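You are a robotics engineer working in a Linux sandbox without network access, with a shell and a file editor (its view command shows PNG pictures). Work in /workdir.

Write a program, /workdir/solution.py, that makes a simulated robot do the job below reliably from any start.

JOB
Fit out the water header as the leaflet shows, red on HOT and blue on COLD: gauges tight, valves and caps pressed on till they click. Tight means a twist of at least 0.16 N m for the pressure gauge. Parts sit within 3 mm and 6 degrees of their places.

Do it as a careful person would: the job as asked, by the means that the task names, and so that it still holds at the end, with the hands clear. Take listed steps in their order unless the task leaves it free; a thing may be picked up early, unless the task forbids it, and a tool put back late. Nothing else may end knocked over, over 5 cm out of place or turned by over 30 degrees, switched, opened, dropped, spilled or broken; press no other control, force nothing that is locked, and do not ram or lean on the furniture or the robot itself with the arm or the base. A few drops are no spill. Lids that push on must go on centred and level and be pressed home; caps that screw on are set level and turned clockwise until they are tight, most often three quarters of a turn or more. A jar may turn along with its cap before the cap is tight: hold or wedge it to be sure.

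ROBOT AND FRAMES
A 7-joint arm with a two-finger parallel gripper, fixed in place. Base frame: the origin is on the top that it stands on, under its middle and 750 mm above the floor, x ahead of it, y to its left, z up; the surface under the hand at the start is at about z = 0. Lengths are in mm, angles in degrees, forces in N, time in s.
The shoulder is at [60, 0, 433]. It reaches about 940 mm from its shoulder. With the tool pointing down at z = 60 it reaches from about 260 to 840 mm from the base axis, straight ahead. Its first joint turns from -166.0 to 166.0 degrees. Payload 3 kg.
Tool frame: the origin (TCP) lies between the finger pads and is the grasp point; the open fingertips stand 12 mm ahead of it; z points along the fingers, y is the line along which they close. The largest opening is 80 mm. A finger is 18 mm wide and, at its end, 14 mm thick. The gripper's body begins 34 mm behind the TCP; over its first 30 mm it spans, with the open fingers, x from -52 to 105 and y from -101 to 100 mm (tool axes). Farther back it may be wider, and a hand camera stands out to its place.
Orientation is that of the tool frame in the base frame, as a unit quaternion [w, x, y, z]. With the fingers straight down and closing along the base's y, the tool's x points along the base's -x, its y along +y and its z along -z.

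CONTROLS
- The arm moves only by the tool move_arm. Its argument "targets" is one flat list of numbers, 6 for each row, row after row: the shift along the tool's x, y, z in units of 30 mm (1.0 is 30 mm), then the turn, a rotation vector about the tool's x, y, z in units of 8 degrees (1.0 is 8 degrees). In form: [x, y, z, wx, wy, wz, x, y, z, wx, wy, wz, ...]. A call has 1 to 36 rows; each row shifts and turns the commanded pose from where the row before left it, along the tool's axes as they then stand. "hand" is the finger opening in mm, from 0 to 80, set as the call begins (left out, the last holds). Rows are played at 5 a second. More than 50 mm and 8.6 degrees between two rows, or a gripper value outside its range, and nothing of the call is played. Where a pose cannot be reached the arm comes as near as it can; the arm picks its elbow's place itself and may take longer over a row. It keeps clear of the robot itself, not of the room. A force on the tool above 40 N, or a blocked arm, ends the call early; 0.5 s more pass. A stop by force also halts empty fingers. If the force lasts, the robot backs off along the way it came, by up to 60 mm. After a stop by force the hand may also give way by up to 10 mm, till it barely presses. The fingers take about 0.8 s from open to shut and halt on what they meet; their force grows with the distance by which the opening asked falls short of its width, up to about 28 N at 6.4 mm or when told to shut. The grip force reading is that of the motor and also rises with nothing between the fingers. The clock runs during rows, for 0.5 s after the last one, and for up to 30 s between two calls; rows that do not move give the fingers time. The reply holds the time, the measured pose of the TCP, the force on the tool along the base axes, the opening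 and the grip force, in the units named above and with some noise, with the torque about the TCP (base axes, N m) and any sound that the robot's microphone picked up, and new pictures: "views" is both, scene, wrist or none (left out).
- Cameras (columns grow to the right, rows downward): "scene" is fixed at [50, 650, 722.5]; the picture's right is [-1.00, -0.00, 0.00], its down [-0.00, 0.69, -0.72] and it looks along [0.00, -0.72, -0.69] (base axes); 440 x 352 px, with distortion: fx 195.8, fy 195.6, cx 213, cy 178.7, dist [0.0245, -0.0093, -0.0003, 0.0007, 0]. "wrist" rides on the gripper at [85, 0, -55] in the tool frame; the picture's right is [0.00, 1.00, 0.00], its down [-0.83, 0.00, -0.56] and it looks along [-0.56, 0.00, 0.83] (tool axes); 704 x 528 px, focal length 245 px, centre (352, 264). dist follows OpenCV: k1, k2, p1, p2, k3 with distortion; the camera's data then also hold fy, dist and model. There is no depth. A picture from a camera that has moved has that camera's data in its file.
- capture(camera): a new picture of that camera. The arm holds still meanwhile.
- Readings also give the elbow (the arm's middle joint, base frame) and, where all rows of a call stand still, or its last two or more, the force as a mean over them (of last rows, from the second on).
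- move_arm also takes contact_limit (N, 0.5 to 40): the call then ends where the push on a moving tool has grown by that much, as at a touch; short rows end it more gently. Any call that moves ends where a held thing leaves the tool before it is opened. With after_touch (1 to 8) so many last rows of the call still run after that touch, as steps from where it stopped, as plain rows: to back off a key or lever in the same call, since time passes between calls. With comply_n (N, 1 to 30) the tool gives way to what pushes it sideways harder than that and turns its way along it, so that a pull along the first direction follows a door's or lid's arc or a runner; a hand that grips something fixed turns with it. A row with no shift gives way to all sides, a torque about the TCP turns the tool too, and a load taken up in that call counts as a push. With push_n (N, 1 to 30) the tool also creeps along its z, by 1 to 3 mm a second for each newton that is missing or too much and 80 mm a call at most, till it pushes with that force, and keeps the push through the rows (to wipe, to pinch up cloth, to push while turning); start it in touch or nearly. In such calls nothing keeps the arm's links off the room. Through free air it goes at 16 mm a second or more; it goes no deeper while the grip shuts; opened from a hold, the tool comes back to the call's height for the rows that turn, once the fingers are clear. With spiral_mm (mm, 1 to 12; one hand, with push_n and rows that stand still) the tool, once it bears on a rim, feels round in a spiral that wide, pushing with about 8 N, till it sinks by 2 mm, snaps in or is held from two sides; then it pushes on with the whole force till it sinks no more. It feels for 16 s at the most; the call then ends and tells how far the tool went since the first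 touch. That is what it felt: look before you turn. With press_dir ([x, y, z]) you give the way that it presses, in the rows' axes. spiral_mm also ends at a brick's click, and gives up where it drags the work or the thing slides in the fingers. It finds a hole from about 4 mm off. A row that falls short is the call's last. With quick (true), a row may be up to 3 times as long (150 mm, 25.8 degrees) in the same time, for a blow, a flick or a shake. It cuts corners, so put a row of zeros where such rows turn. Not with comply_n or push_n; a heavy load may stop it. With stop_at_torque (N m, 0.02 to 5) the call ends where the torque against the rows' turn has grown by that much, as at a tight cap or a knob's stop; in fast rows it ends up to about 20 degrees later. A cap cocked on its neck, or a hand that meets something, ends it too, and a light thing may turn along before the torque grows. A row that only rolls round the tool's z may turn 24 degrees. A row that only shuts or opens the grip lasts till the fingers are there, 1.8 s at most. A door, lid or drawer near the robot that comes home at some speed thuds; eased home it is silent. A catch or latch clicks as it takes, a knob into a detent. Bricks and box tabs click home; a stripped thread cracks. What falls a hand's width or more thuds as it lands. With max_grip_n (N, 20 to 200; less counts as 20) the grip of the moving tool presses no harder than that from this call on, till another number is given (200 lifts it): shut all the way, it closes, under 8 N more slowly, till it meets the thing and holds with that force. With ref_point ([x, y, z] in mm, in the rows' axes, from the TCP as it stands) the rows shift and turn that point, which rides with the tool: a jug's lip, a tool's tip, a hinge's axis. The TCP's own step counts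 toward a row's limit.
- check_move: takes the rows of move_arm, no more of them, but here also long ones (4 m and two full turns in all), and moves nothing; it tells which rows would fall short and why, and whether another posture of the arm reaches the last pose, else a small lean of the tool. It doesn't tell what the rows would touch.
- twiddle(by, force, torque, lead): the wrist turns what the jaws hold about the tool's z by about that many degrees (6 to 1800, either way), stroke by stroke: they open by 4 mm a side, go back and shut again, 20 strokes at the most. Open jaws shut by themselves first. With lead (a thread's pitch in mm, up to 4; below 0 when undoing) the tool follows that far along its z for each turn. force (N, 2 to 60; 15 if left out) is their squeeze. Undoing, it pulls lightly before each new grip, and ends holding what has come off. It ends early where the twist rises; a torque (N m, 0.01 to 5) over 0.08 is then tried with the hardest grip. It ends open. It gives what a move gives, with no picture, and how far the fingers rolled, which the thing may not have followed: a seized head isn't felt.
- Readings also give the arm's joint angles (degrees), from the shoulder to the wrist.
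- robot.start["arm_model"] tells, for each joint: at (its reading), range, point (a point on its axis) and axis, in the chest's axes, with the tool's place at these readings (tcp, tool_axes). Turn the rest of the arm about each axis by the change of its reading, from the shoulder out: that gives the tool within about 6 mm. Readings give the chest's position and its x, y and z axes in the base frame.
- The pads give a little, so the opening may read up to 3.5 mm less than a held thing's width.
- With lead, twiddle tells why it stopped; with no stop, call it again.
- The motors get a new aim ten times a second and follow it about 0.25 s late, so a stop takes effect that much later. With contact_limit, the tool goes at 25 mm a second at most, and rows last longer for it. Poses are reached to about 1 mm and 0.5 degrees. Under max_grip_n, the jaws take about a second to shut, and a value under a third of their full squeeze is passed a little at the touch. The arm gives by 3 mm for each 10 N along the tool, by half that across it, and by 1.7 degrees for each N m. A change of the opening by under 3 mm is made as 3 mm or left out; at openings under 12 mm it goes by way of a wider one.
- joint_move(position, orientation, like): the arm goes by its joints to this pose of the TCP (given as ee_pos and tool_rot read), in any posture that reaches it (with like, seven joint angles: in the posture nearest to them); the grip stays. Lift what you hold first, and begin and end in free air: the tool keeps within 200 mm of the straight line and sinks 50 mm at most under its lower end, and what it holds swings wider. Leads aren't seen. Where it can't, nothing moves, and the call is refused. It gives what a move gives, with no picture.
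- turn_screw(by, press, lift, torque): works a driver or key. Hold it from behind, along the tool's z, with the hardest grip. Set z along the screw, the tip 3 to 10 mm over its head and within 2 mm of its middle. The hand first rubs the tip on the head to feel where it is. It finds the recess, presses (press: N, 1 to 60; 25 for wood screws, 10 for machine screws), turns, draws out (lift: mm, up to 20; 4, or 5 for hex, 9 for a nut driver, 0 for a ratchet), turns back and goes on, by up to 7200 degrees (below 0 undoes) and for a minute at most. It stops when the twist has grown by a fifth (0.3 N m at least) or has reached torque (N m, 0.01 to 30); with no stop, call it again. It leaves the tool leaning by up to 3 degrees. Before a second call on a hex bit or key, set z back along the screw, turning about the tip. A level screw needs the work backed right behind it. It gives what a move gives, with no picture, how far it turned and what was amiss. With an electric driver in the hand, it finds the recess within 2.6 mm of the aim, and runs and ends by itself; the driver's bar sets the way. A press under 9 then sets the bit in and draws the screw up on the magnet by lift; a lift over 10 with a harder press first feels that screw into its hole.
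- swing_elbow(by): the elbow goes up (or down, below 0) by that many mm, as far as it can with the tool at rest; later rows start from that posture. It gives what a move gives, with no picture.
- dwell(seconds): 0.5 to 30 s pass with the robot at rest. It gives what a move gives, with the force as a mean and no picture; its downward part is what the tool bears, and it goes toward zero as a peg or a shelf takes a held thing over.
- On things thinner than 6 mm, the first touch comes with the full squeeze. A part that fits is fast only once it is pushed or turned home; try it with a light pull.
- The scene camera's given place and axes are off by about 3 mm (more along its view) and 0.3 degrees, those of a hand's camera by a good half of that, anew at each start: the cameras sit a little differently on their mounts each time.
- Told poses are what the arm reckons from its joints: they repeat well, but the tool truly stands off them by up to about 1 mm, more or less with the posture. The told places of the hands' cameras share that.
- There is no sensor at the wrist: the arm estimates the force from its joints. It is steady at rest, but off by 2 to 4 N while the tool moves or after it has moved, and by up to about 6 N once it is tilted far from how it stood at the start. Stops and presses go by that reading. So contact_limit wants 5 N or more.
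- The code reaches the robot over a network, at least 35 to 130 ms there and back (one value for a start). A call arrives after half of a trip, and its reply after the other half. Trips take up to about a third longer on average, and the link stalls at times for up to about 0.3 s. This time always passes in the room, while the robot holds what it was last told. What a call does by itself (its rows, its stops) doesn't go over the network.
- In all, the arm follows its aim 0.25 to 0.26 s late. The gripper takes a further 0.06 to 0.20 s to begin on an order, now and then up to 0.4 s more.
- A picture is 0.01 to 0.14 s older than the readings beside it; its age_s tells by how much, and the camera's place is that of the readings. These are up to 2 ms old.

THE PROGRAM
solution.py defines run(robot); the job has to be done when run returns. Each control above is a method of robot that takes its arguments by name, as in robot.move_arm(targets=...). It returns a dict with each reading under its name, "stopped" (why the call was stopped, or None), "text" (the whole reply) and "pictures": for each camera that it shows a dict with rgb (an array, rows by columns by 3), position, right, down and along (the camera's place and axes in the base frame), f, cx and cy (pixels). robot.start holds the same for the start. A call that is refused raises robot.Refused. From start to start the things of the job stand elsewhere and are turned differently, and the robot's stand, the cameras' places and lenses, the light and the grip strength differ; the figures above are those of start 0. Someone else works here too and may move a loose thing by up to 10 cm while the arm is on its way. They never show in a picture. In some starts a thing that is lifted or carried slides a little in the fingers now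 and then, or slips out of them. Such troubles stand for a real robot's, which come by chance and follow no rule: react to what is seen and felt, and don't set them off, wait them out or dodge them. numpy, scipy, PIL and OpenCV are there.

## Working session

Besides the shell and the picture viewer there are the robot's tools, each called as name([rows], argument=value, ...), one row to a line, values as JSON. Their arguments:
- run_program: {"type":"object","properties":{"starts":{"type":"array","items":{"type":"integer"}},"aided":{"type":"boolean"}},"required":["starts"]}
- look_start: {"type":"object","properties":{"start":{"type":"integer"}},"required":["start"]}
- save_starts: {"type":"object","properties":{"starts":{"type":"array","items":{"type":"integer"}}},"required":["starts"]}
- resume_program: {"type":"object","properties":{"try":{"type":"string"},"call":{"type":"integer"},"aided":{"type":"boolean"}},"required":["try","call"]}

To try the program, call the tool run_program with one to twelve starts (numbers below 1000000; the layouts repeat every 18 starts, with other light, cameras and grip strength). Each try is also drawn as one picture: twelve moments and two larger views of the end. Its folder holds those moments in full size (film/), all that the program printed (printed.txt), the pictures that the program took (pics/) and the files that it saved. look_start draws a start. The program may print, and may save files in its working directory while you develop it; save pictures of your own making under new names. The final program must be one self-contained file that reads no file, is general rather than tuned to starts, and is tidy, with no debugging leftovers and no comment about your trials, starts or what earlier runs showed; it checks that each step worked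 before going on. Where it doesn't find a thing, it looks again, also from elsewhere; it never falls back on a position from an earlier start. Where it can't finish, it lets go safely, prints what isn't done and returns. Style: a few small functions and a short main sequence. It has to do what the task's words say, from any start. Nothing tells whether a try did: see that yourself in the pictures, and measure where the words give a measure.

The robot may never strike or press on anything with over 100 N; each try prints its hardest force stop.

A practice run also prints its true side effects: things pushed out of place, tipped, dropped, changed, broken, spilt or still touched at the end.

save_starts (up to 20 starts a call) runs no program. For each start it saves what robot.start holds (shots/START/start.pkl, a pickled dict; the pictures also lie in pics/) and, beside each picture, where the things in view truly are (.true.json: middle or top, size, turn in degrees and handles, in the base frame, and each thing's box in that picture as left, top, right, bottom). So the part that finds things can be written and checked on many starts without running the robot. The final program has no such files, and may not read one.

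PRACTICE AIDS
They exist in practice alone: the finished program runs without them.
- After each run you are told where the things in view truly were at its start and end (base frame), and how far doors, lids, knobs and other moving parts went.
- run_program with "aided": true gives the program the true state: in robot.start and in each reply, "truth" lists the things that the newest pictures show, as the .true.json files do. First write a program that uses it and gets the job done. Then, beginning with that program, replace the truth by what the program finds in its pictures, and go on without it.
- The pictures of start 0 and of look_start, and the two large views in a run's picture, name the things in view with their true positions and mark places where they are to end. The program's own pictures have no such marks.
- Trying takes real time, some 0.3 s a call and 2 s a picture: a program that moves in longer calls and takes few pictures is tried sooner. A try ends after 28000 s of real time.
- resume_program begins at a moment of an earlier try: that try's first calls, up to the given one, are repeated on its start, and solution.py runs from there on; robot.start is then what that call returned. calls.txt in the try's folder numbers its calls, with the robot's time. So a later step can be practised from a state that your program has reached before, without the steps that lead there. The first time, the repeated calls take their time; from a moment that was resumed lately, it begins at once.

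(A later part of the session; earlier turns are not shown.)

```bash
cd /workdir && cat src/f_arm.py
```

```text
# ---------------------------------------------------------------- the arm

STRAIGHT_ELBOW = 32


class Trouble(Exception):
    """A step did not go as it should."""


class Refusal(Trouble):
    """The robot did not take a call."""


class Chain:
    """The arm's kinematics, for many postures at once."""

    def __init__(self, start):
        model, chest = start["arm_model"], pose(start["chest position"])
        chest[:3, :3] = np.transpose(start["chest axes"])
        self.zero, (self.low, self.high) = np.array(model["at"]), np.transpose(model["range"])
        self.points, self.axes = apply(chest, model["point"]), unit(model["axis"] @ chest[:3, :3].T)
        self.tool = pose(model["tcp"])
        self.tool[:3, :3] = Rotation.from_matrix(np.transpose(model["tool_axes"])).as_matrix()
        self.tool, self.shoulder = chest @ self.tool, self.points[0] * [1, 1, 0]

    def forward(self, joints):
        """The tool's poses, and the joints' points and axes."""
        T, points, axes = np.tile(np.eye(4), (len(joints), 1, 1)), [], []
        for point, axis, angles in zip(self.points, self.axes, np.radians(joints - self.zero).T):
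            points.append(T[:, :3, :3] @ point + T[:, :3, 3])
            axes.append(T[:, :3, :3] @ axis)
            link = np.tile(np.eye(4), (len(joints), 1, 1))
            link[:, :3, :3] = Rotation.from_rotvec(angles[:, None] * axis).as_matrix()
            link[:, :3, 3] = point - link[:, :3, :3] @ point
            T = T @ link
        return T @ self.tool, np.stack(points, 1), np.stack(axes, 1)

    def closer(self, joints, goals, drift):
        """Postures nearer to the goals, by the least change beyond a drift that is wished for."""
        tools, points, axes = self.forward(joints)
        swing = Rotation.from_matrix(goals[:, :3, :3] @ tools[:, :3, :3].transpose(0, 2, 1)).as_rotvec()
        J = np.dstack([np.cross(axes, tools[:, None, :3, 3] - points) / 300, axes]).transpose(0, 2, 1)
        miss = np.c_[(goals - tools)[:, :3, 3] / 300, swing][..., None] - J @ drift[..., None]
        step = drift + (J.transpose(0, 2, 1) @ np.linalg.solve(J @ J.transpose(0, 2, 1) + 1e-3 * np.eye(6), miss))[..., 0]
        return joints + np.degrees(step / np.maximum(1, 2 * abs(step).max(1, keepdims=True)))

    def solve(self, goals, like=None):
        """Postures for tool poses, and the degrees that each has to spare (below 0: out of reach)."""
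        goals = np.array(goals)
        bearings = heading((goals[:, :3, 3] - 200 * goals[:, :3, 2] - self.shoulder).T)
        joints = np.tile([0, 20, 0, 120, 0, 40, 0.0] if like is None else like, (len(goals), 1))
        if like is None:
            joints[:, 0], joints[:, 6] = bearings, wrapped(bearings - heading(-goals[:, :3, 0].T))
        near_mast = ramp((bearings + 135) % 360 - 135, 85, 125)
        for turn in range(30):
            round_the_mast = np.outer(near_mast * np.clip(8 * joints[:, 1], -35, 70), np.eye(7)[2])
            joints = self.closer(joints, goals, np.radians(round_the_mast - joints) * [0, 0, 0.5, 0, 0.05, 0, 0] * (turn < 24))
        joints[:, 6] = wrapped(joints[:, 6] + 45) - 45
        tools, points, _ = self.forward(joints)
        forearm = np.linspace(points[:, 3], points[:, 5], 12)
        off_mast = np.linalg.norm((forearm - MAST)[..., :2], axis=2).min(0) - 122
        spare = np.c_[joints - self.low, self.high - joints, joints[:, 3] - STRAIGHT_ELBOW, off_mast / 2].min(1)
        reached = (abs(goals - tools) < (0.003, 0.003, 0.003, 1)).all((1, 2))
        return joints, np.where(reached, spare, -99)

    def descend(self, joints, goals, height):
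        """The postures in which the arm arrives at the goals when it comes straight down from a height above them."""
        for up in np.linspace(height, 0, 12):
            joints = self.closer(joints, pose(Z * up) @ goals, 0 * joints)
        return joints


class Arm:
    """The robot's controls in terms of poses; aim is the pose that it was last told."""

    def __init__(self, robot):
        self.robot, self.chain, self.readings = robot, Chain(robot.start), dict(robot.start)
        self.aim, self.heard, self.knocks = self.pose, "", 0

    @property
    def pose(self):
        T = pose(self.readings["ee_pos"])
        T[:3, :3] = Rotation.from_quat(np.roll(self.readings["tool_rot"], -1)).as_matrix()
        return T

    @property
    def joints(self):
        return np.array(self.readings["joint angles"], float)

    @property
    def gap(self):
        return self.readings["finger_gap"]

    @property
    def force(self):
        return self.readings["wrist_force"][2]

    def call(self, control, aim=None, **options):
        try:
            reply = getattr(self.robot, control)(**options)
        except self.robot.Refused as refusal:
            raise Refusal(f"a call was refused: {refusal}") from None
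        self.readings.update(reply)
        self.heard += str(reply.get("heard", ""))
        self.aim = self.aim if aim is None else aim
        if reply["stopped"] or not alike(self.aim, self.pose, 2, 1):
            self.aim = self.pose
        if "left the tool" in (reply["stopped"] or ""):
            raise Trouble("the part slipped out of the fingers")
        return reply

    def follow(self, path, step=45.0, **options):
        """Move through the poses; returns the last reply, which tells of a stop."""
        path = spaced([self.aim, *path], step)
        path.append(path[-1])
        rows = [np.r_[apply(inverse(A), B[:3, 3]) / 30, turn_between(A, B) / 8] for A, B in zip(path, path[1:])]
        for first in range(0, len(rows), 36):
            last = min(first + 36, len(rows))
            reply = self.call("move_arm", path[last], targets=np.ravel(rows[first:last]).tolist(), **options)
            if reply["stopped"]:
                break
        return reply

    def expect_free(self, reply):
        if reply["stopped"]:
            self.knocks += 1
            raise Trouble("the arm met something on its way")

    def move(self, *path, **options):
        """A move through free air."""
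        self.expect_free(self.follow(path, **options))
        if not alike(path[-1], self.pose, 5, 3):
            raise Trouble("a move fell short")

    def bear_on(self, by):
        """Shift the aim while the tool may be held back; returns the upward force on it."""
        aim = shifted(self.aim, by)
        if not self.follow([aim, aim])["stopped"]:
            self.aim = aim
        return self.force

    def reach(self, goal, joints):
        """Go by the joints to a pose in the given posture, in legs short enough to be taken straight.
        A leg that is refused is gone along the same way, with the elbow left to the robot."""
        postures = np.linspace(self.joints, joints, int(abs(joints - self.joints).max() / 65) + 2)
        for last, posture, tool in zip(postures, postures[1:], [*self.chain.forward(postures)[0][1:-1], goal]):
            quaternion = np.roll(Rotation.from_matrix(tool[:3, :3]).as_quat(), 1)
            try:
                reply = self.call("joint_move", tool, position=tool[:3, 3].tolist(),
                                  orientation=quaternion.tolist(), like=posture.tolist())
            except Refusal:
                print("REFUSED", np.round(posture))  #DBG
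                self.move(*self.chain.forward(np.linspace(last, posture, 9))[0][1:-1], tool)
                continue
            self.expect_free(reply)

    def lift(self, goal):
        """Straight up; by the joints where the arm is folded so far that its elbow would swing out."""
        path = spaced([self.aim, goal], 60)[1:]
        postures = self.chain.solve(path, self.joints)[0]
        if postures[:, 3].max() < 150 or alike(self.aim, goal, 20, 5):
            self.move(goal)
        else:
            for tool, posture in zip(path, postures):
                self.reach(tool, posture)

    def picture(self):
        return self.call("capture", camera="wrist")["pictures"]["wrist"]

    def grip(self, opening):
        self.call("move_arm", targets=[0.0] * 6, hand=float(opening))
        return self.gap
```

```bash
cd /workdir && cat src/g_plan.py
```

```text
# ---------------------------------------------------------------- planning

NEVER = np.inf
ABOVE_PARTS, ABOVE_RACKS, ABOVE_BENCH, ABOVE_ROOM = 50, 105, 395, 480
OFF_EDGE = 190


class Field:
    """Distances from some pieces, up to 24 mm, on a grid."""

    def __init__(self, pieces, cell):
        self.corners = np.vstack([piece.corners for piece in pieces])
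        self.cell, self.low = cell, self.corners.min(0) - 25
        axes = [np.arange(low, high + 25 + cell, cell, np.float32) for low, high in zip(self.low, self.corners.max(0))]
        x, y, z = np.meshgrid(*axes, indexing="ij", sparse=True)
        self.values = np.float32(24)
        for piece in pieces:
            faces = np.float32(np.c_[piece.normals, piece.offsets])
            outside = functools.reduce(np.maximum, (a * x + b * y + c * z - d for a, b, c, d in faces))
            self.values = np.minimum(self.values, outside)

    def __call__(self, *coordinates):
        return self.values[tuple(np.clip((c - np.float32(low)) / self.cell + 0.5, 0, size - 1).astype(np.int32)
                                 for c, low, size in zip(coordinates, self.low, self.values.shape))]


FINGER = Field(finger_pieces(0)[4:], 0.7)
BODY = Field([taper(((-25, 25), (-100, 101), -104), ((-19, 19), (-101, 101), -35)),
              taper(((-33, 33), (-35, 35), -106), ((-20, 20), (-35, 35), -35)),
              block(BLACK, (-52, -20), (-16, 16), (-82, -45)),
              taper(((-14, 14), (-14, 14), -25), ((-14, 14), (-14, 14), 1), CAMERA_IN_TOOL),
              taper(((20, 40), (-6, 6), -96), ((72, 92), (-6, 6), -68)),
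              drum(WHITE, -170, -106, 46, sides=16),
              block(WHITE, (-33, 33), (-90, 0), (-145, -104)), block(WHITE, (-8, 8), (0, 104), (-120, -60))], 2.0)


def hand_room(tools, gap, points):
    """For each tool pose, how far the fingers and the gripper's body keep from the points."""
    rooms = []
    points = np.float32(np.r_[points, [[0, 0, -999]]].T)
    for T in np.float32(tools):
        x, y, z = T[:3, :3].T @ (points - T[:3, 3:])
        near = (abs(x - 25) < 105) & (abs(y) < 125) & (abs(z + 80) < 116)
        x, y, z = x[near], y[near], z[near]
        rooms.append((FINGER(x, abs(y) - gap / 2, z).min(initial=24), BODY(x, y, z).min(initial=24)))
    return np.transpose(rooms)


class Planner:
    """Rates the poses of the hand among the things of the scene, but for one that it handles."""

    def __init__(self, chain, scene, without=None, coming=()):
        self.chain, self.scene = chain, scene
        self.points = np.vstack([scene.obstacles(without), *(thing.points for thing in coming)])
        self.tree = cKDTree(self.points[::2], balanced_tree=False)

    def near(self, tools):
        places = np.asarray(tools)[:, :3, 3]
        return self.points[((self.points > places.min(0) - (200, 200, 90)) & (self.points < places.max(0) + 220)).all(1)]

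    def arm_room(self, joints):
        """How far the wrist and the forearm keep from the bench and all on it."""
        tools, points, axes = self.chain.forward(joints)
        wrist, elbow, side, tcp, back = points[:, 5], points[:, 3], axes[:, 5], tools[:, :3, 3], -tools[:, :3, 2]
        balls = ((tcp + back * 180, 52), (tcp + back * 210, 60), (wrist - 15 * side, 65), (wrist + 35 * side, 65),
                 (wrist + 85 * side, 68), (0.7 * wrist + 0.3 * elbow, 105), (0.4 * wrist + 0.6 * elbow, 95))
        return np.min([np.minimum(self.tree.query(centre, distance_upper_bound=150)[0], centre[:, 2]) - radius
                       for centre, radius in balls], axis=0)

    def costs(self, tools, gap):
        """How tight and how awkward each tool pose is."""
        def tight(room, least, ample):
            return np.where(room < least, NEVER, 6 * ramp(room, ample, least) ** 2)

        fingers, body = hand_room(tools, gap, self.near(tools))
        costs = tight(fingers, 1.2, 9) + tight(body, 3, 18)
        free = costs < NEVER
        if free.any():
            goals = np.array(tools)[free]
            joints, spare = self.chain.solve(np.concatenate([pose(Z * up) @ goals for up in (0, 70, 150)]))
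            (joints, _, high), (there, above, far_above) = joints.reshape(3, -1, 7), spare.reshape(3, -1)
            room = np.minimum(self.arm_room(joints), self.arm_room(self.chain.descend(high, goals, 150)))
            costs[free] += (tight(room, 2, 30) + tight(np.minimum(there, above), 1.5, 20)
                            + 4 * ramp(far_above, 8, 0) + 3 * ramp(abs(joints[:, 6] + 45), 110, 160))
        return costs

    def room(self, tools, gap, load):
        """How far the hand and the points of its load keep from everything, over all the poses."""
        carried = np.vstack([apply(T, load) for T in tools])
        return min(hand_room(tools, gap, self.near(tools)).min(), carried[:, 2].min(),
                   self.tree.query(carried, distance_upper_bound=30)[0].min())

    def inward(self, tool, gap, load):
        """A low way from the bench's edges, as far as it is clear, so that a part that slips stays on the bench."""
        by = self.scene.from_edges(tool[:3, 3], OFF_EDGE)
        for share, up, turn in itertools.product((1, 0.6), (0, 16), (0, 25, -25, 50, -50)):
            goal = shifted(tool, apply(pose(Z * up, Z * turn), by * share / towards(turn)[0]))
            path = spaced([tool, shifted(tool, Z * up), goal], 8)
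            if np.linalg.norm(by) > 15 and self.room(path, gap, load) > 7 and self.costs([goal], gap)[0] < NEVER:
                return path
        return []

    def raised(self, tool, height, like=None):
        """The tool at a height, drawn outward if the arm cannot fold so far; also its posture and what that has to spare."""
        outward = unit((tool[:3, 3] - self.chain.shoulder) * [1, 1, 0])
        tools = [shifted(tool, Z * max(0, height - tool[2, 3]) + outward * by) for by in (0, 25, 50, 75, -30, -60)]
        joints, spare = self.chain.solve(tools, like)
        best = np.argmax(np.minimum(spare, 3))
        return tools[best], joints[best], spare[best]

    def route(self, start, joints, goal, gap, load, least):
        """The lowest clear way across for the hand and its load, neither of them under the least height:
        its two ends, and the posture at the second."""
        least = min(least + start[2, 3] - apply(start, load)[:, 2].min(), ABOVE_BENCH)
        for height in range(int(max(least, min(start[2, 3], goal[2, 3], 450))), 460, 25):
            up, first, _ = self.raised(start, height, joints) if height > start[2, 3] else (start, joints, 0)
            over, last, spare = self.raised(goal, height)
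            steps = np.linspace(first, last, int(abs(last - first).max() / 2) + 2)
            slants = [spaced([low, high], 8)[1:] for low, high in ((start, up), (goal, over)) if (low != high)[:2, 3].any()]
            if spare > 0 and all(self.room(slant, gap, load) > 5 for slant in slants):
                room = self.room(self.chain.forward(steps)[0], gap, load)
                if room > 5 if height > ABOVE_BENCH else room > 16 and self.arm_room(steps).min() > 6:
                    return up, over, last
        raise Trouble("no clear way for the hand")


def headroom(tool, gap):
    """How far the hand may come down before it is too near the bench."""
    finger = FINGER.corners + Y * gap / 2
    return min(apply(tool, np.r_[finger, finger * [1, -1, 1]])[:, 2].min() - 3, apply(tool, BODY.corners)[:, 2].min() - 6)


class Grasp:
    """A way to take a thing: the tool's pose, the opening, and the thing's pose in the hand.
    Pads that come at it with a skew turn it as they shut."""

    def __init__(self, thing, hold, yaw, pitch, roll=0, aside=0, play=18, skew=0):
        self.thing, self.way, kind = thing, (hold, yaw, pitch, roll, aside, play, skew), thing.kind
        self.pitch, self.roll, self.skew, endwise = pitch, roll, skew, hold not in kind.holds
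        self.width = kind.length if endwise else kind.width
        self.opening = min(self.width + play, 79)
        pads = apply(thing.pose, Z * hold)
        square = hand_pose(pads, yaw, pitch, roll) @ pose((aside, 0, -PAD_Z))
        tool = pose(pads, skew * unit(np.cross(thing.pose[:3, 2], square[:3, 1]))) @ shifted(square, -pads)
        rise = max(-headroom(tool, self.opening), 0 if thing.on_end else 2.5)
        self.tool, self.held = shifted(tool, Z * rise), inverse(shifted(square, Z * rise)) @ thing.pose
        self.cost = abs(pitch) / 15 + abs(roll) / 6 + abs(aside) / 2 + max(18 - play, 0) / 5 + abs(skew) / 3
        self.cost += 3 if endwise else 0.3 * kind.holds.index(hold)
        for T, half in ((self.held, self.width / 2 + 2), (inverse(self.tool) @ thing.pose, self.opening / 2 - 2)):
            x, y, z = apply(T, kind.shape.points).T
            if rise > 7 or z.min() < -30 or ((abs(x) < 9.5) & (abs(y) > half) & (z < 12.5)).any():
                self.cost = NEVER

    @property
    def load(self):
        return apply(self.held, self.thing.kind.shape.dots[::3, :3])

    @property
    def lean(self):
        return angle_between(self.held[:3, 2], -Z)

    @property
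    def upright(self):
        """The pitch of the hand at which the held thing stands upright."""
        return heading(-self.held[[2, 0], 2])

    @property
    def fit_for_seating(self):
        """Whether the part is held near its top, between the pads, and straight enough for the camera to place it."""
        kind, pads = self.thing.kind, apply(inverse(self.held), Z * PAD_Z)
        lean, aside = (3, 2.6) if kind is GAUGE else (33, 7) if kind is CAP else (19, 7)
        return (not self.skew and self.lean < lean and self.upright < 20 and abs(pads[:2]).max() < aside
                and -8 < pads[2] - kind.holds[0] < 12)


def ways_to_take(thing):
    """Lists of arguments for Grasp: the plain ones, those for cramped places, and the last resorts."""
    kind, along, pitches = thing.kind, heading(thing.pose[:, 2]), range(-45, 46, 15)
    product, skews = itertools.product, (-30, -20, -10, 10, 20, 30)
    if thing.on_end:
        holds, yaws = kind.holds[:1] if thing.tilt < 90 else kind.holds, heading(thing.pose[:, 0]) + np.arange(0, 360, 7.5)
        return (product(holds, yaws[::2], pitches), product(holds, yaws, pitches, [0], (-2.5, 0, 2.5), [10]),
                product(holds, yaws[::2], pitches, [0], [0], [20], () if kind in STUBS.values() else skews))
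    across = kind.holds, (along, along + 180), pitches
    endwise = [kind.length / 2] * (kind in (CAP, *VALVES.values())), (along - 90, along + 90), pitches
    return ([*product(*across), *product(*endwise)],
            [*product(*across, range(-16, 17, 8), (-2.5, 0, 2.5), [10]), *product(*endwise, [0], (-2.5, 0, 2.5), [10])],
            product(*across[:2], np.arange(-45, 46, 7.5), range(-16, 17, 8), [0], [24], skews))


def grasps(planner, thing):
    """The ways in which the hand can take a thing, the easiest first."""
    found = []
    for ways, enough in zip(ways_to_take(thing), (4, 13, NEVER)):
        fresh = [grasp for way in ways if (grasp := Grasp(thing, *way)).cost < NEVER]
        for opening in {grasp.opening for grasp in fresh}:
            batch = [grasp for grasp in fresh if grasp.opening == opening]
            for grasp, cost in zip(batch, planner.costs([grasp.tool for grasp in batch], opening)):
                grasp.cost += cost
        found += [grasp for grasp in fresh if grasp.cost < NEVER]
        if any(grasp.cost < enough for grasp in found):
            break
    return sorted(found, key=lambda grasp: grasp.cost)


def seating(planner, grasp, seat):
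    """The cost and the pose of the tool that best brings a part, held so, to its seat."""
    spins = [0] if grasp.thing.kind in VALVES.values() else range(0, 360, 15)
    tools = [seat @ pose(turn=Z * spin) @ inverse(grasp.held) for spin in spins]
    costs = planner.costs(tools, grasp.opening) + [angle_between(-T[:3, 0], planner.scene.header[:3, 1]) / 60 for T in tools]
    return costs.min(), tools[costs.argmin()]


def lowered(tool, kind, held, spot):
    """The tool, turned as it is, where the held thing touches the bench at a spot."""
    return resting(kind, tool @ held, spot) @ inverse(held)


def letting_go(grasp):
    """The cost and the pitch at which to set a thing down: upright if that can be, else lying."""
    kind, options = grasp.thing.kind, [(NEVER, 0)]
    for pitch in (np.clip(grasp.upright, -52, 52), *range(-45, 46, 15)):
        tool = lowered(hand_pose(0 * Z, 0, pitch, grasp.roll), kind, grasp.held, 0 * Z)
        tilt = Thing(kind, tool @ grasp.held).tilt
        if headroom(tool, grasp.opening) > -1.5:
            if tilt < kind.sway:
                options.append((tilt / 5, pitch))
            elif abs(tilt - 90) < 20 and (pitch == grasp.pitch or grasp.thing.tilt > 110):
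                options.append((5 + abs(tilt - 90) / 5, pitch))
    return min(options)


def free_spots(planner, near):
    """Places on the bench with room around them and in easy reach, the best first."""
    grid = np.dstack(np.meshgrid(np.arange(BENCH_X[0] + 100, BENCH_X[1] - 100, 20), np.arange(BENCH_Y[0] + 100, -90, 20), 0))
    spots = apply(planner.scene.header, grid.reshape(-1, 3))
    room = cKDTree(planner.points[::3, :2]).query(spots[:, :2])[0]
    reach = np.linalg.norm(spots - planner.chain.shoulder, axis=1)
    costs = 6 * ramp(room, 130, 45) + (abs(reach - 480) / 130) ** 2 + np.linalg.norm(spots - near, axis=1) / 400
    costs += np.linalg.norm(planner.scene.from_edges(spots, OFF_EDGE), axis=1) / 18
    costs[room < 45] = NEVER
    while costs.min() < NEVER:
        yield costs.min(), spots[costs.argmin()]
        costs[np.linalg.norm(spots - spots[costs.argmin()], axis=1) < 60] = NEVER


def landing(planner, grasp):
    """The tool pose at which to set a thing down so that it is easy to take again."""
    kind, pitch, options = grasp.thing.kind, letting_go(grasp)[1], [(NEVER, None)]
    for cost, spot in free_spots(planner, grasp.thing.centre):
        if cost > min(option[0] for option in options):
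            break
        tools = [lowered(hand_pose(spot, yaw, pitch, grasp.roll), kind, grasp.held, spot) for yaw in range(0, 360, 15)]
        things = [Thing(kind, tool @ grasp.held) for tool in tools]
        again = [hand_pose(apply(t.pose, Z * kind.holds[0]), *((heading(-t.pose[:, 0]), 0) if t.tilt < 45 else
                                                               (heading(t.pose[:, 2]), -45))) for t in things]
        turns = [np.linalg.norm(turn_between(grasp.tool, tool)) / 200 for tool in tools]
        options += zip(cost + planner.costs(tools, grasp.opening) + planner.costs(again, grasp.opening) + turns, tools)
    cost, tool = min(options, key=lambda option: option[0])
    if cost == NEVER:
        raise Trouble(f"no room to set the {kind.name} down")
    return tool
```

```bash
cd /workdir && cat src/h_job.py
```

```text
# ---------------------------------------------------------------- looking about

class Scout:
    """Moves the hand about the bench and keeps the scene up to date. While it holds a part, grasp tells how."""

    def __init__(self, robot):
        self.arm, self.scene, self.grasp, self.strays = Arm(robot), None, None, []
        self.grey, self.mount = grey_of([robot.start["pictures"]["wrist"]]), np.eye(4)

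    def planner(self, without=None, coming=()):
        return Planner(self.arm.chain, self.scene, without, coming)

    def look(self):
        return View(self.arm.picture(), self.arm.gap, self.grey, self.mount)

    def rise(self, by):
        """Straight up, as far as the arm can."""
        self.arm.follow([shifted(self.arm.aim, Z * by)])

    def travel(self, goal, opening=None):
        """Up, across and down to a pose in free air, in the posture that was planned; higher after each knock."""
        arm, planner, gap = self.arm, self.planner(), max(self.arm.gap, opening or 0)
        load, least = (self.grasp.load, ABOVE_PARTS) if self.grasp else ([0 * Z], ABOVE_RACKS)
        for _ in range(3):
            up, over, joints = planner.route(arm.aim, arm.joints, goal, gap, load, least + 80 * arm.knocks)
            if alike(up, arm.aim, 1, 1):
                break
            arm.lift(up)
        if opening and abs(opening - arm.gap) > 3:
            arm.grip(opening)
        if abs(joints - arm.joints).max() > 12:
            arm.reach(over, joints)
            arm.move(goal)
        else:
            arm.move(over, over, goal)

    def overview(self, bearing, radius, height):
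        """A picture from high above."""
        tool = hand_pose(self.arm.chain.shoulder + towards(bearing) * radius + Z * height, bearing, -15)
        with contextlib.suppress(Trouble):
            self.arm.reach(tool, self.arm.chain.solve([tool])[0][0])
        return self.arm.picture()

    def spot_header(self):
        """The header's rough pose, seen from so high up that the hand is clear of what stands beside the bench."""
        pictures = []
        self.rise(ABOVE_ROOM - self.arm.aim[2, 3])
        for radius, bearing in itertools.product((450, 510, 390), (0, -45, 45, 90)):
            pictures.append(self.overview(bearing, radius, ABOVE_ROOM))
            self.grey = grey_of(pictures)
            header = find_header([View(picture, self.arm.gap, self.grey) for picture in pictures[-4:]])
            if header is not None:
                return header
        raise Trouble("the header was not found")

    def sweep(self, header, radius=450):
        """Views from an arc around the robot that ends short of the bench's left end."""
        along, to_end = heading(header[:, 0]), BENCH_X[0] + 80 - apply(inverse(header), self.arm.chain.shoulder)[0]
        arc = np.clip([along - 5, along + np.degrees(np.arccos(np.clip(to_end / radius, -1, 1)))], -150, 112)
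        pictures = [self.overview(bearing, radius, 400) for bearing in np.linspace(*arc, 6)]
        self.grey = grey_of(pictures)
        return [View(picture, self.arm.gap, self.grey) for picture in pictures]

    def survey(self):
        """Find the header, measure the camera's mount on it, and find the parts."""
        self.arm.grip(80)
        header = self.spot_header()
        views = self.sweep(header)
        header = header if (closer := find_header(views)) is None else closer
        self.scene = Scene(header, find_leaflet(views, header))
        for yaw in (180, 90, 0):
            with contextlib.suppress(Trouble):
                self.travel(header @ hand_pose((50, 0, 170), yaw))
                views.append(self.look())
        header, self.mount = calibrate(views, header)
        for view in views:
            view.set_mount(self.mount)
        self.scene = Scene(header, find_leaflet(views, header))
        for x in (380, -290):
            with contextlib.suppress(Trouble):
                views.append(self.look_down(apply(header, (x, -60, 0)), heading(header[:, 1])))
        self.scene.update(views)
        self.search(lambda: not any(map(self.scene.missing, KIT)), apply(header, -Y * 250), turns=[90])

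    def look_down(self, spot, yaw):
        """A view of the bench around a spot, as nearly towards yaw as the arm allows."""
        outward = spot * [1, 1, 0] - self.arm.chain.shoulder
        spot = self.arm.chain.shoulder + unit(outward) * np.clip(np.linalg.norm(outward), 300, 680)
        turns = np.arange(-180, 180, 30)
        tools = [hand_pose(spot + Z * 270, yaw + turn, -10) for turn in turns]
        self.travel(tools[np.argmin(self.planner().costs(tools, 80) + abs(turns) / 30)], 80)
        return self.look()

    def search(self, content, near, within=np.inf, turns=(90, 210, 330)):
        """Look over the bench, from a point outward and then from other sides, until content."""
        spots = apply(self.scene.header, [(x, y, 0) for x in range(-400, 600, 225) for y in (0, -190, -400)])
        spots = [near, *spots[np.linalg.norm(spots - self.arm.chain.shoulder, axis=1) < 900]]
        for turn, spot in itertools.product(turns, sorted(spots, key=lambda spot: np.linalg.norm(spot - near))):
            if not content() and np.linalg.norm(spot - near) < within:
                with contextlib.suppress(Trouble):
                    self.scene.update([self.look_down(spot, heading(self.scene.header[:, 0]) + turn)])

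    def find(self, kind):
        """The loose parts of a kind. What has got away is sought first, since it may be in the hand's way."""
        def found():
            return [thing for thing in self.scene.loose if thing.kind is kind]

        while self.strays:
            stray, place = self.strays.pop()
            self.search(lambda: not self.scene.missing(stray), place * [1, 1, 0], 220, (90, 250))
        self.search(found, self.arm.aim[:3, 3] * [1, 1, 0])
        if not found():
            raise Trouble(f"no {kind.name} was found")
        return found()


# ---------------------------------------------------------------- taking and setting down

class Handler(Scout):
    """Takes loose parts and sets them down."""

    def __init__(self, robot):
        super().__init__(robot)
        self.failed, self.weighed, self.parked = [], [], []

    def options(self, thing, seat=None, coming=()):
        """Ways to take a thing, as (cost, grasp, whether it can go straight to the seat)."""
        planner, found = self.planner(thing, coming), []
        parked = any(np.linalg.norm(thing.centre - spot) < 40 for spot in self.parked)
        for grasp in grasps(planner, thing):
            if found and grasp.cost > min(option[0] for option in found):
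                break
            cost = grasp.cost + 6 * sum(alike(grasp.tool, tool, 10, 20) for tool in self.failed)
            if seat is not None and grasp.fit_for_seating:
                found.append((cost + grasp.lean / 10 + seating(planner, grasp, seat)[0], grasp, True))
            down = letting_go(grasp)[0]
            found.append((cost + 5 + down + 20 * (down >= 5 and parked and thing.tilt < 110), grasp, False))
        return sorted((option for option in found if option[0] < NEVER), key=lambda option: option[0])

    def close_on(self, grasp):
        """Come down gently on a thing from just above and shut the fingers on it."""
        arm = self.arm
        arm.move(shifted(grasp.tool, Z * 50))
        arm.follow([grasp.tool], step=5, contact_limit=8)
        if not alike(arm.pose, grasp.tool, 3, 3) or not -3.5 < arm.grip(0) - grasp.width < 2.5:
            arm.grip(grasp.opening)
            raise Trouble(f"the fingers did not get hold of the {grasp.thing.kind.name}")
        grasp.held = shifted(grasp.held, (inverse(arm.pose) @ grasp.tool)[:3, 3] * [1, 0, 1])
        self.grasp, self.scene.held = grasp, grasp.thing

    def take(self, grasp):
        """Look again from close by and take the thing; False if it is no longer as it was."""
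        hold, yaw, *way = grasp.way
        self.failed.append(grasp.tool)
        self.travel(shifted(grasp.tool, Z * 65), grasp.opening)
        thing = self.scene.recheck(self.look(), grasp.thing)
        if thing is None:
            print("MOVED", grasp.thing.kind.name, grasp.thing.centre)  #DBG
            self.strays.append((grasp.thing.kind, grasp.thing.centre))
            self.failed.pop()
            return False
        if not thing.on_end:
            yaw += heading(thing.pose[:, 2]) - heading(grasp.thing.pose[:, 2])
        grasp = Grasp(thing, hold, yaw, *way)
        if grasp.cost + self.planner(thing).costs([grasp.tool], grasp.opening)[0] == NEVER:
            return False
        self.close_on(grasp)
        self.failed.pop()
        self.scene.loose.remove(thing)
        self.arm.move(shifted(self.arm.aim, Z * 30), step=10)
        if path := self.planner().inward(self.arm.aim, self.arm.gap, grasp.load):
            print("   inward", path[-1][:3, 3] - path[0][:3, 3])  #DBG
            self.arm.move(*path)
        return True

    def holds_part(self):
        return self.grasp is not None and abs(self.arm.gap - self.grasp.width) < 6

    def look_at_held(self):
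        """A view past the held part, from which its pose in the fingers is brought up to date."""
        view, kind = self.look(), self.scene.held.kind
        if not self.holds_part():
            raise Trouble(f"the {kind.name} is no longer in the fingers")
        self.grasp.held = find_in_hand(view, kind, self.grasp.held)
        view.hide(kind.shape, view.tool @ self.grasp.held)
        return view

    def let_go(self):
        opening, self.grasp, self.scene.held = self.grasp.opening, None, None
        self.arm.grip(opening)
        self.arm.move(shifted(self.arm.aim, Z * 45), step=15)

    def set_down(self):
        """Set the held part down in a free place, upright where that can be."""
        arm, kind, planned = self.arm, self.scene.held.kind, None
        while planned is None or not alike(planned, self.grasp.held, 3, 3):
            planned, tool = self.grasp.held, landing(self.planner(), self.grasp)
            self.travel(shifted(tool, Z * 25))
            self.look_at_held()
        arm.follow([shifted(tool, -Z * 5)], step=3, contact_limit=5)
        self.scene.loose.append(come_to_rest(Thing(kind, arm.pose @ self.grasp.held)))
        self.weighed.append(self.scene.loose[-1])
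        self.parked.append(self.scene.loose[-1].centre)
        self.let_go()

    def clear_away(self, thing):
        """Move a part to a free place; if the hand cannot get at it, its nearest neighbour that it can."""
        parts = [other for other in self.scene.loose if other.kind is not RACK]
        for other in sorted(parts, key=lambda other: np.linalg.norm(other.centre - thing.centre))[:4]:
            for _, grasp, _ in self.options(other)[:1]:
                print("clear", other.kind.name, apply(inverse(self.scene.header), other.centre), grasp.way)  #DBG
                if self.take(grasp):
                    self.set_down()
                return
        raise Trouble(f"the hand cannot get at the {thing.kind.name}")

    def shut_in(self, thing, coming):
        """Whether a part is out of the hand's reach, or will be much harder to take once the coming ones are fitted."""
        def cost(extra):
            return min((option[0] for option in self.options(thing, None, extra)), default=NEVER)

        later = cost(coming)
        return later > 14 and later >= cost(()) + 3

    def make_room(self, to_do):
        """Move away the loose parts that would be shut in by the time that their turn comes."""
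        for thing in [thing for thing in self.scene.loose if thing not in self.weighed]:
            self.weighed.append(thing)
            turn = max((n for n, step in enumerate(to_do) if step.kind is thing.kind), default=0)
            if turn and np.linalg.norm(thing.centre - self.scene.header[:3, 3]) < 330:
                coming = [Thing(step.kind, step.seat) for step in to_do[:turn]]
                for _ in range(3):
                    if thing not in self.scene.loose or not self.shut_in(thing, coming):
                        break
                    try:
                        self.clear_away(thing)
                    except Trouble as trouble:
                        print(f"Making room: {trouble}.")
                        self.recover()

    def fetch(self, step):
        """Get a part into the hand, held so that it can go on its seat."""
        for _ in range(12):
            things = self.find(step.kind)
            options = [option for thing in things for option in self.options(thing, step.seat)]
            if not options:
                self.clear_away(things[0])
                continue
            cost, grasp, ready = min(options, key=lambda option: option[0])
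            print("take", step.name, apply(inverse(self.scene.header), grasp.thing.centre), round(grasp.thing.tilt), np.round(grasp.way), round(cost, 1), ready)  #DBG
            if self.take(grasp):
                if ready:
                    return
                self.set_down()
        raise Trouble(f"no {step.kind.name} could be brought upright into the hand")

    def recover(self):
        """After a mishap: get the hand clear, and set down what it still holds or note where that was lost."""
        for _ in range(4):
            with contextlib.suppress(Trouble):
                self.rise(40)
                if self.holds_part():
                    self.set_down()
                elif self.grasp:
                    self.strays.append((self.scene.held.kind, self.arm.aim[:3, 3]))
                self.grasp = self.scene.held = None
                return
        raise Trouble("the arm could not be brought clear")

    def withdraw(self):
        """Leave the hand empty and clear. A part for which no free place was found is put down right below."""
        with contextlib.suppress(Trouble):
            self.recover()
        with contextlib.suppress(Trouble):
            if self.holds_part():
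                self.arm.follow([shifted(self.arm.aim, -Z * self.arm.aim[2, 3])], step=4, contact_limit=5)
                self.let_go()
            self.rise(80)


# ---------------------------------------------------------------- fitting

class Fitter(Handler):
    """Fits the parts to the header."""

    def foot(self):
        return (self.arm.pose @ self.grasp.held)[2, 3]

    def aim_at(self, step):
        """Bring the held part over the mouth of its seat; returns the tool's pose with the part seated."""
        arm, above, planned = self.arm, Z * (step.mouth - step.seat[2, 3]), None
        while planned is None or not alike(planned, self.grasp.held, 3, 4):
            planned, (cost, tool) = self.grasp.held, seating(self.planner(), self.grasp, step.seat)
            if cost == NEVER or not self.grasp.fit_for_seating:
                raise Trouble(f"the {step.kind.name} sits askew in the fingers")
            self.travel(shifted(tool, above + Z * 30))
            arm.move(shifted(tool, above + Z * 16))
            view = self.look_at_held()
        foot = apply(header_near(view, self.scene.header, step.seat), step.seat[:3, 3])
        print("   site", foot - step.seat[:3, 3])  #DBG
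        if step.kind is not GAUGE:
            tool = tool @ planned @ inverse(self.grasp.held)
        return shifted(tool, foot - (tool @ self.grasp.held)[:3, 3])

    def put_on(self, step):
        """Start the held part on its seat. If it meets the rim, look again, and try farther and nearer, where
        the camera is least sure. Feel round only on the header itself, since a valve or a stub would give way."""
        arm = self.arm
        for attempt, farther in enumerate((0, 0, 1.5, -1.5, 3, -3)):
            tool = self.aim_at(step)
            tried = shifted(tool, -farther * unit(tool[:3, 0] * [1, 1, 0]))
            arm.move(shifted(tried, Z * (step.mouth - step.seat[2, 3] + 8)))
            arm.follow([tried], step=2, contact_limit=7)
            if self.foot() > step.entered and attempt and step.kind in (GAUGE, *VALVES.values()):
                arm.call("move_arm", targets=[0.0] * 12, push_n=9, spiral_mm=5, press_dir=(-tool[2, :3]).tolist())
            print("   foot", self.foot(), "mouth", step.mouth, "seat", step.seat[2, 3])  #DBG
            if self.foot() < step.entered:
                return tool
        raise Trouble(f"the {step.kind.name} did not go on")

    def press(self, step, tool):
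        """Push the held part down, harder bit by bit, until it clicks or bears the full push; True if it is home."""
        arm, clicks = self.arm, step.kind not in STUBS.values()
        for _ in range(14):
            by = (tool - arm.pose)[:3, 3] * [0.7, 0.7, 0] - Z * (3 if arm.force < 12 else 2)
            if "snap" in arm.heard or arm.bear_on(by) > (29 if clicks else 11):
                break
        print("   pressed", self.foot(), arm.heard, arm.force)  #DBG
        home = "snap" in arm.heard or self.foot() < step.seat[2, 3] + 2.5
        arm.follow([shifted(tool, Z * (arm.pose - tool)[2, 3])])
        self.let_go()
        return home

    def screw(self):
        """Turn the held gauge until the twist has risen to what counts as tight."""
        for _ in range(5):
            reply = self.arm.call("twiddle", by=720, force=15, lead=1.5, torque=0.25)
            tight = "twist" in (reply["stopped"] or "")
            if tight:
                break
        print("   screwed", self.foot(), tight)  #DBG
        self.grasp.opening = 79
        self.let_go()
        return tight

    def inspect(self, step):
        """A view of the step's seat, and the part that stands on it, home or not, if there is one."""
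        view = self.look()
        self.scene.explain([view])
        return view, find_on_seat(view, step)

    def retake(self, step):
        """Take hold of a part that stands on its seat already; returns the tool's pose with it seated, or None."""
        front = heading(self.scene.header[:, 1])
        self.travel(hand_pose(apply(step.seat, Z * (step.kind.length + 50)), front), step.kind.width + 18)
        _, thing = self.inspect(step)
        if thing is None:
            return None
        front += wrapped(heading(thing.pose[:, 0]) - heading(step.seat[:, 0])) * (step.kind in VALVES.values())
        grasp = Grasp(thing, step.kind.holds[0], front, 0)
        self.close_on(grasp)
        tool = seating(self.planner(), grasp, step.seat)[1] if step.kind in VALVES.values() else grasp.tool
        self.arm.move(shifted(tool, Z * (self.arm.aim - tool)[2, 3]))
        return tool

    def fit_part(self, step):
        """Do one step and see that the part sits as it should. One that does not is pushed or turned once more,
        and if that fails too, taken off and started anew."""
        arm, fast, tries_on_seat = self.arm, False, 0
        arm.knocks = 0
        for attempt in range(9):
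            try:
                at_seat = attempt and np.linalg.norm((arm.aim - step.seat)[:2, 3]) < 60
                tool = self.retake(step) if at_seat else None
                if tool is None:
                    self.fetch(step)
                arm.heard = ""
                if tool is None or (tries_on_seat > 1 and not fast):
                    fast, tries_on_seat = False, 0
                    tool = self.put_on(step)
                tries_on_seat += 1
                fast |= self.screw() if step.kind is GAUGE else self.press(step, tool)
                view, thing = self.inspect(step)
                if thing: print("   seen", step.name, (inverse(step.seat) @ thing.pose)[:3, 3], turn_between(step.seat, thing.pose))  #DBG
                if fast and thing and sits_home(thing, step):
                    self.scene.fitted.append(Thing(step.kind, step.seat))
                    if step.cap:
                        step.cap.seat = shifted(step.cap.seat, lean_of(view, self.scene.header, step))
                    return
                print("NOT HOME", step.name, fast)  #DBG
            except Trouble as trouble:
                print(f"The {step.name}: {trouble}.")
                self.recover()
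        raise Trouble(f"{step.name} could not be fitted")


def run(robot):
    fitter, to_do = Fitter(robot), steps(np.eye(4))
    try:
        fitter.survey()
        to_do = steps(fitter.scene.header)
        while to_do:
            fitter.make_room(to_do)
            fitter.fit_part(to_do[0])
            to_do.pop(0)
    except Trouble as trouble:
        print(f"Stopped: {trouble}.")
    fitter.withdraw()
    print("Not done: " + ", ".join(step.name for step in to_do) if to_do else "All parts are fitted.")
```

```bash
cd /workdir && cat dev/dbg.py dev/chaos.py dev/lib.py dev/ev.py; ls runs/037* | head -40; ls runs/037*/* | head -30
```

```text
np.set_printoptions(precision=2,suppress=True,linewidth=220,legacy='1.25')
import pickle,time,builtins,traceback
_LOG=open('log.txt','w')
def print(*a,**k):
    builtins.print(*a,file=_LOG,flush=True)
    if not str(a[0]).startswith((' ','take','clear','header')): builtins.print(*a)
KNOWN={'time_s','ee_pos','tool_rot','wrist_force','wrist_torque','finger_gap','finger_force','joint angles','elbow','chest position','chest axes','stopped','text','pictures','truth',"joints allow a turn about the tool's z of",'mean force'}
_n=[0]; HINV=[np.eye(4)]; _F=[None]; _PICS=[]
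class _Spy:
    def __init__(s,r): s.r=r; s.start=r.start; s.Refused=r.Refused
    def __getattr__(s,control):
        def go(**o):
            l=getattr(s.r,control)(**o); _n[0]+=1; f=_F[0]
            if control!='capture':
                print(f' #{_n[0]}',control,{k:v for k,v in o.items() if k not in('targets','position','orientation','like')},'t',l['time_s'],'p',apply(HINV[0],l['ee_pos']).round(1),'F',l['wrist_force'],'gap',l['finger_gap'],'j',np.round(l['joint angles']).astype(int),(l['stopped'] or '')[:90],{k:str(v)[:150] for k,v in l.items() if k not in KNOWN and not k.startswith('stopped in')} or '')
            else:
                print(f' #{_n[0]} picture',len(_PICS)+1)
                sc=f.scene; pk=lambda ts:[(t.kind.name,t.pose) for t in ts]
                _PICS.append(dict(n=_n[0],gap=f.arm.gap,joints=f.arm.joints,truth=l.get('truth'),mount=f.mount,grey=f.grey,header=sc and sc.header,loose=sc and pk(sc.loose),fitted=sc and pk(sc.fitted),held=f.grasp and (f.grasp.thing.kind.name,f.grasp.held,f.grasp.way,f.grasp.thing.pose)))
                pickle.dump(_PICS,open('pics.pkl','wb'))
            return l
        return go
_init=Scout.__init__
def _dbg_init(s,robot):
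    _F[0]=s; _init(s,_Spy(robot))
Scout.__init__=_dbg_init
_survey=Scout.survey
def _dbg_survey(s):
    _survey(s); HINV[0]=inverse(s.scene.header)
    print('header',s.scene.header[:2,3],heading(s.scene.header[:,0]),'missing',{k.name:s.scene.missing(k) for k in KIT if s.scene.missing(k)})
    pickle.dump((s.scene.header,s.mount,s.grey,[(t.kind.name,t.pose) for t in s.scene.loose],s.scene.furniture),open('survey.pkl','wb'))
Scout.survey=_dbg_survey
_run=run
def run(robot):
    _run(robot); f=_F[0]
    f.travel(f.scene.header@hand_pose((40,-110,300),90,0),80); l=f.arm.call('capture',camera='wrist')
    print('calls',_n[0],'t',f.arm.readings['time_s'],'cpu',round(time.process_time()))

_take=Handler.take; _rng=np.random.default_rng(); _dropped=[]
def _chaos_take(s,grasp):
    ok=_take(s,grasp); k=grasp.thing.kind
    if ok and k not in VALVES.values() and _dropped.count(k)<(2 if k is CAP else 1) and _rng.random()<0.6:
        _dropped.append(k); h=_rng.uniform(20,90)
        by=unit(apply(s.scene.header,(50,-200,0))-s.arm.aim[:3,3]*[1,1,0])*_rng.uniform(0,60)
        s.arm.follow([shifted(s.arm.aim,Z*h),shifted(s.arm.aim,Z*h+by)@pose(turn=Y*_rng.uniform(-15,15))]); s.arm.grip(s.arm.gap+12); s.arm.grip(0)
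        print('CHAOS drop',k.name,apply(HINV[0],s.arm.aim[:3,3]))
        raise Trouble('the part slipped out of the fingers')
    return ok
Handler.take=_chaos_take
import sys,glob,json,os
src=''.join(open(f).read() for f in sorted(glob.glob('/workdir/src/*.py')))
exec(compile(src,'allsrc','exec'))
np.set_printoptions(precision=2,suppress=True,linewidth=160)
def loadpic(path):
    c=json.load(open(path+'.json')); c['rgb']=cv2.imread(path+'.png')[:,:,::-1].copy(); return c
def pics(run):
    return [f[:-4] for f in sorted(glob.glob(f'/workdir/runs/{run}/pics/*wrist.png'),key=lambda f:int(os.path.basename(f).split('_')[0]))]
def overlay(view,items,sc=2,crop=None,found=False,gain=1.2):
    im=cv2.resize(np.clip(view.rgb[:,:,::-1]*255*gain,0,255).astype(np.uint8),None,fx=sc,fy=sc,interpolation=cv2.INTER_CUBIC)
    for shape,T in items:
        pts,out,a,b=shape.outline(apply(inverse(T),view.camera[:3,3]),view.focal)
        for p in view.project(apply(T,pts)):
            if abs(p).max()<2000: cv2.circle(im,tuple((((p+.5)*sc-.5)*16).astype(int)),8,(0,255,0),-1,cv2.LINE_AA,4)
        if found:
            P,q,n,w=find_borders(view,shape,T,3)
            for p in q[w>.3]: cv2.circle(im,tuple((((p+.5)*sc-.5)*16).astype(int)),8,(255,0,255),-1,cv2.LINE_AA,4)
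    if crop: im=im[int(crop[1]*sc):int(crop[3]*sc),int(crop[0]*sc):int(crop[2]*sc)]
    return im
def grid(ims,nc,name='a'):
    ims=list(ims)
    while len(ims)%nc: ims.append(ims[0]*0)
    cv2.imwrite(f'/workdir/view/{name}.png',np.vstack([np.hstack(ims[i:i+nc]) for i in range(0,len(ims),nc)]))
def runof(n): return f'009_start{n}' if n<9 else f'010_start{n}'
def views(n,sel=slice(None)):
    P=[loadpic(p) for p in pics(runof(n))]; g=grey_of(P[1:7]); return [View(p,80,g) for p in P[sel]]
HPOS={0:(418.13,134.39,44.86),1:(452.95,169.27,44.95),2:(312.53,313.02,45.02),3:(200.05,441.2,90),4:(522.45,100.5,45.11),5:(420.83,134.5,44.92),6:(415.75,205.48,45.17),7:(438.76,-250,0),8:(438.88,98.12,0),9:(441.65,-199.56,.19),10:(437.24,98.88,0),11:(454.71,169.43,45),12:(439.88,-99.74,.09),13:(517.67,97.64,44.82),14:(486.81,133.72,45.06),15:(440.51,-150.51,0),16:(380.13,169.5,45.11),17:(441.1,-248.65,.22)}
def H0(n): x,y,a=HPOS[n]; return pose((x,y,0),Z*(a-90))
import pickle
CAL=pickle.load(open('/workdir/dev/calib.pkl','rb'))
def cviews(n,sel=slice(None)):
    V=views(n,sel)
    for v in V: v.set_mount(CAL[n][1])
    return V
def truth(n):
    out={}
    for f in glob.glob(f'/workdir/shots/{n}/pics/*.true.json'):
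        t=json.load(open(f)); t=t['things'] if isinstance(t,dict) else t
        for x in t: out[(x['name'],tuple(x.get('centre',x.get('top',[]))))]=x
    return list(out.values())
def compare(scene,n):
    tr=truth(n); used=set(); out=[]
    for t in scene.loose:
        c=t.centre; best=min(tr,key=lambda x:np.linalg.norm(np.array(x['centre'])-c))
        e=np.linalg.norm(np.array(best['centre'])[:2]-c[:2])
        ok=e<(9 if 'valve' in t.kind.name else 3) and all(w in best['name'] for w in t.kind.name.split())
        if ok and 'valve' in t.kind.name: ok=abs(wrapped(heading(t.pose[:,2])-best['yaw']+90))<6 and abs(t.tilt-90)<10
        elif ok: ok=t.tilt<3
        if ok: used.add(id(best))
        elif e>30 and (t.tilt<1 and t.kind in (GAUGE,CAP) or t.kind is VALVES[BLUE] and abs(t.tilt-90)<5): pass
        elif t.kind is RACK and e<3: pass
        else: out.append(f'{t.kind.name} {c.round()} tilt {t.tilt:.0f}'+(f' (near {best["name"]} {e:.1f})' if e<30 else ''))
    return out,[(x['name'],x['centre']) for x in tr if id(x) not in used]

def leaflet(n):
    f=f'/workdir/dev/leaf{n}.pkl'
    if not os.path.exists(f): pickle.dump(find_leaflet(cviews(n,slice(1,10)),CAL[n][0]),open(f,'wb'))
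    return pickle.load(open(f,'rb'))
KINDS={k.name:k for k in KIT}
def runlog(run):
    P=pickle.load(open(f'/workdir/runs/{run}/pics.pkl','rb')); F=pics(run)[1:]
    for p,f in zip(P,F): p['file']=f
    return P
def viewof(p): return View(loadpic(p['file']),p['gap'],p['grey'],p['mount'])
def sceneof(p,run):
    S=Scene(p['header'],np.eye(4)); S.furniture=pickle.load(open(f'/workdir/runs/{run}/survey.pkl','rb'))[4]
    S.loose=[Thing(KINDS[a],T) for a,T in p['loose']]; S.fitted=[Thing(KINDS[a],T) for a,T in p['fitted']]
    if p['held']: S.held=Thing(KINDS[p['held'][0]],p['held'][3])
    return S
def truth_near(p,kind,c):
    t=[x for x in p['truth'] or [] if all(w in x['name'] for w in kind.name.split())]
    return min(t,key=lambda x:np.linalg.norm(np.array(x['centre'])-c),default=None)
import sys,re,glob
for d in sorted(glob.glob(f'/workdir/runs/{sys.argv[1]}_*')):
    L=open(d+'/log.txt').read().splitlines(); print('==',d.split('/')[-1],L[-2:][0][:60],L[-1][:60])
    for l in L:
        if l.startswith(('The ','Making','Stopped','NOT','REFUSED','Not done')) or 'blocked' in l or 'passed its limit' in l or 'SLID' in l and len(sys.argv)>2: print('    ',l[:200])
runs/037_start1001:
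calls.txt
film
film.png
log.txt
pics
pics.pkl
printed.txt
solution.py
survey.pkl

runs/037_start1002:
calls.txt
film
film.png
log.txt
pics
pics.pkl
printed.txt
solution.py
survey.pkl

runs/037_start1003:
calls.txt
film
film.png
log.txt
pics
pics.pkl
printed.txt
solution.py
survey.pkl

runs/037_start1011:
calls.txt
film
film.png
log.txt
pics
pics.pkl
runs/037_start1001/calls.txt
runs/037_start1001/film.png
runs/037_start1001/log.txt
runs/037_start1001/pics.pkl
runs/037_start1001/printed.txt
runs/037_start1001/solution.py
runs/037_start1001/survey.pkl
runs/037_start1002/calls.txt
runs/037_start1002/film.png
runs/037_start1002/log.txt
runs/037_start1002/pics.pkl
runs/037_start1002/printed.txt
runs/037_start1002/solution.py
runs/037_start1002/survey.pkl
runs/037_start1003/calls.txt
runs/037_start1003/film.png
runs/037_start1003/log.txt
runs/037_start1003/pics.pkl
runs/037_start1003/printed.txt
runs/037_start1003/solution.py
runs/037_start1003/survey.pkl
runs/037_start1011/calls.txt
runs/037_start1011/film.png
runs/037_start1011/log.txt
runs/037_start1011/pics.pkl
runs/037_start1011/printed.txt
runs/037_start1011/solution.py
runs/037_start1011/survey.pkl

runs/037_start1001/film:
```

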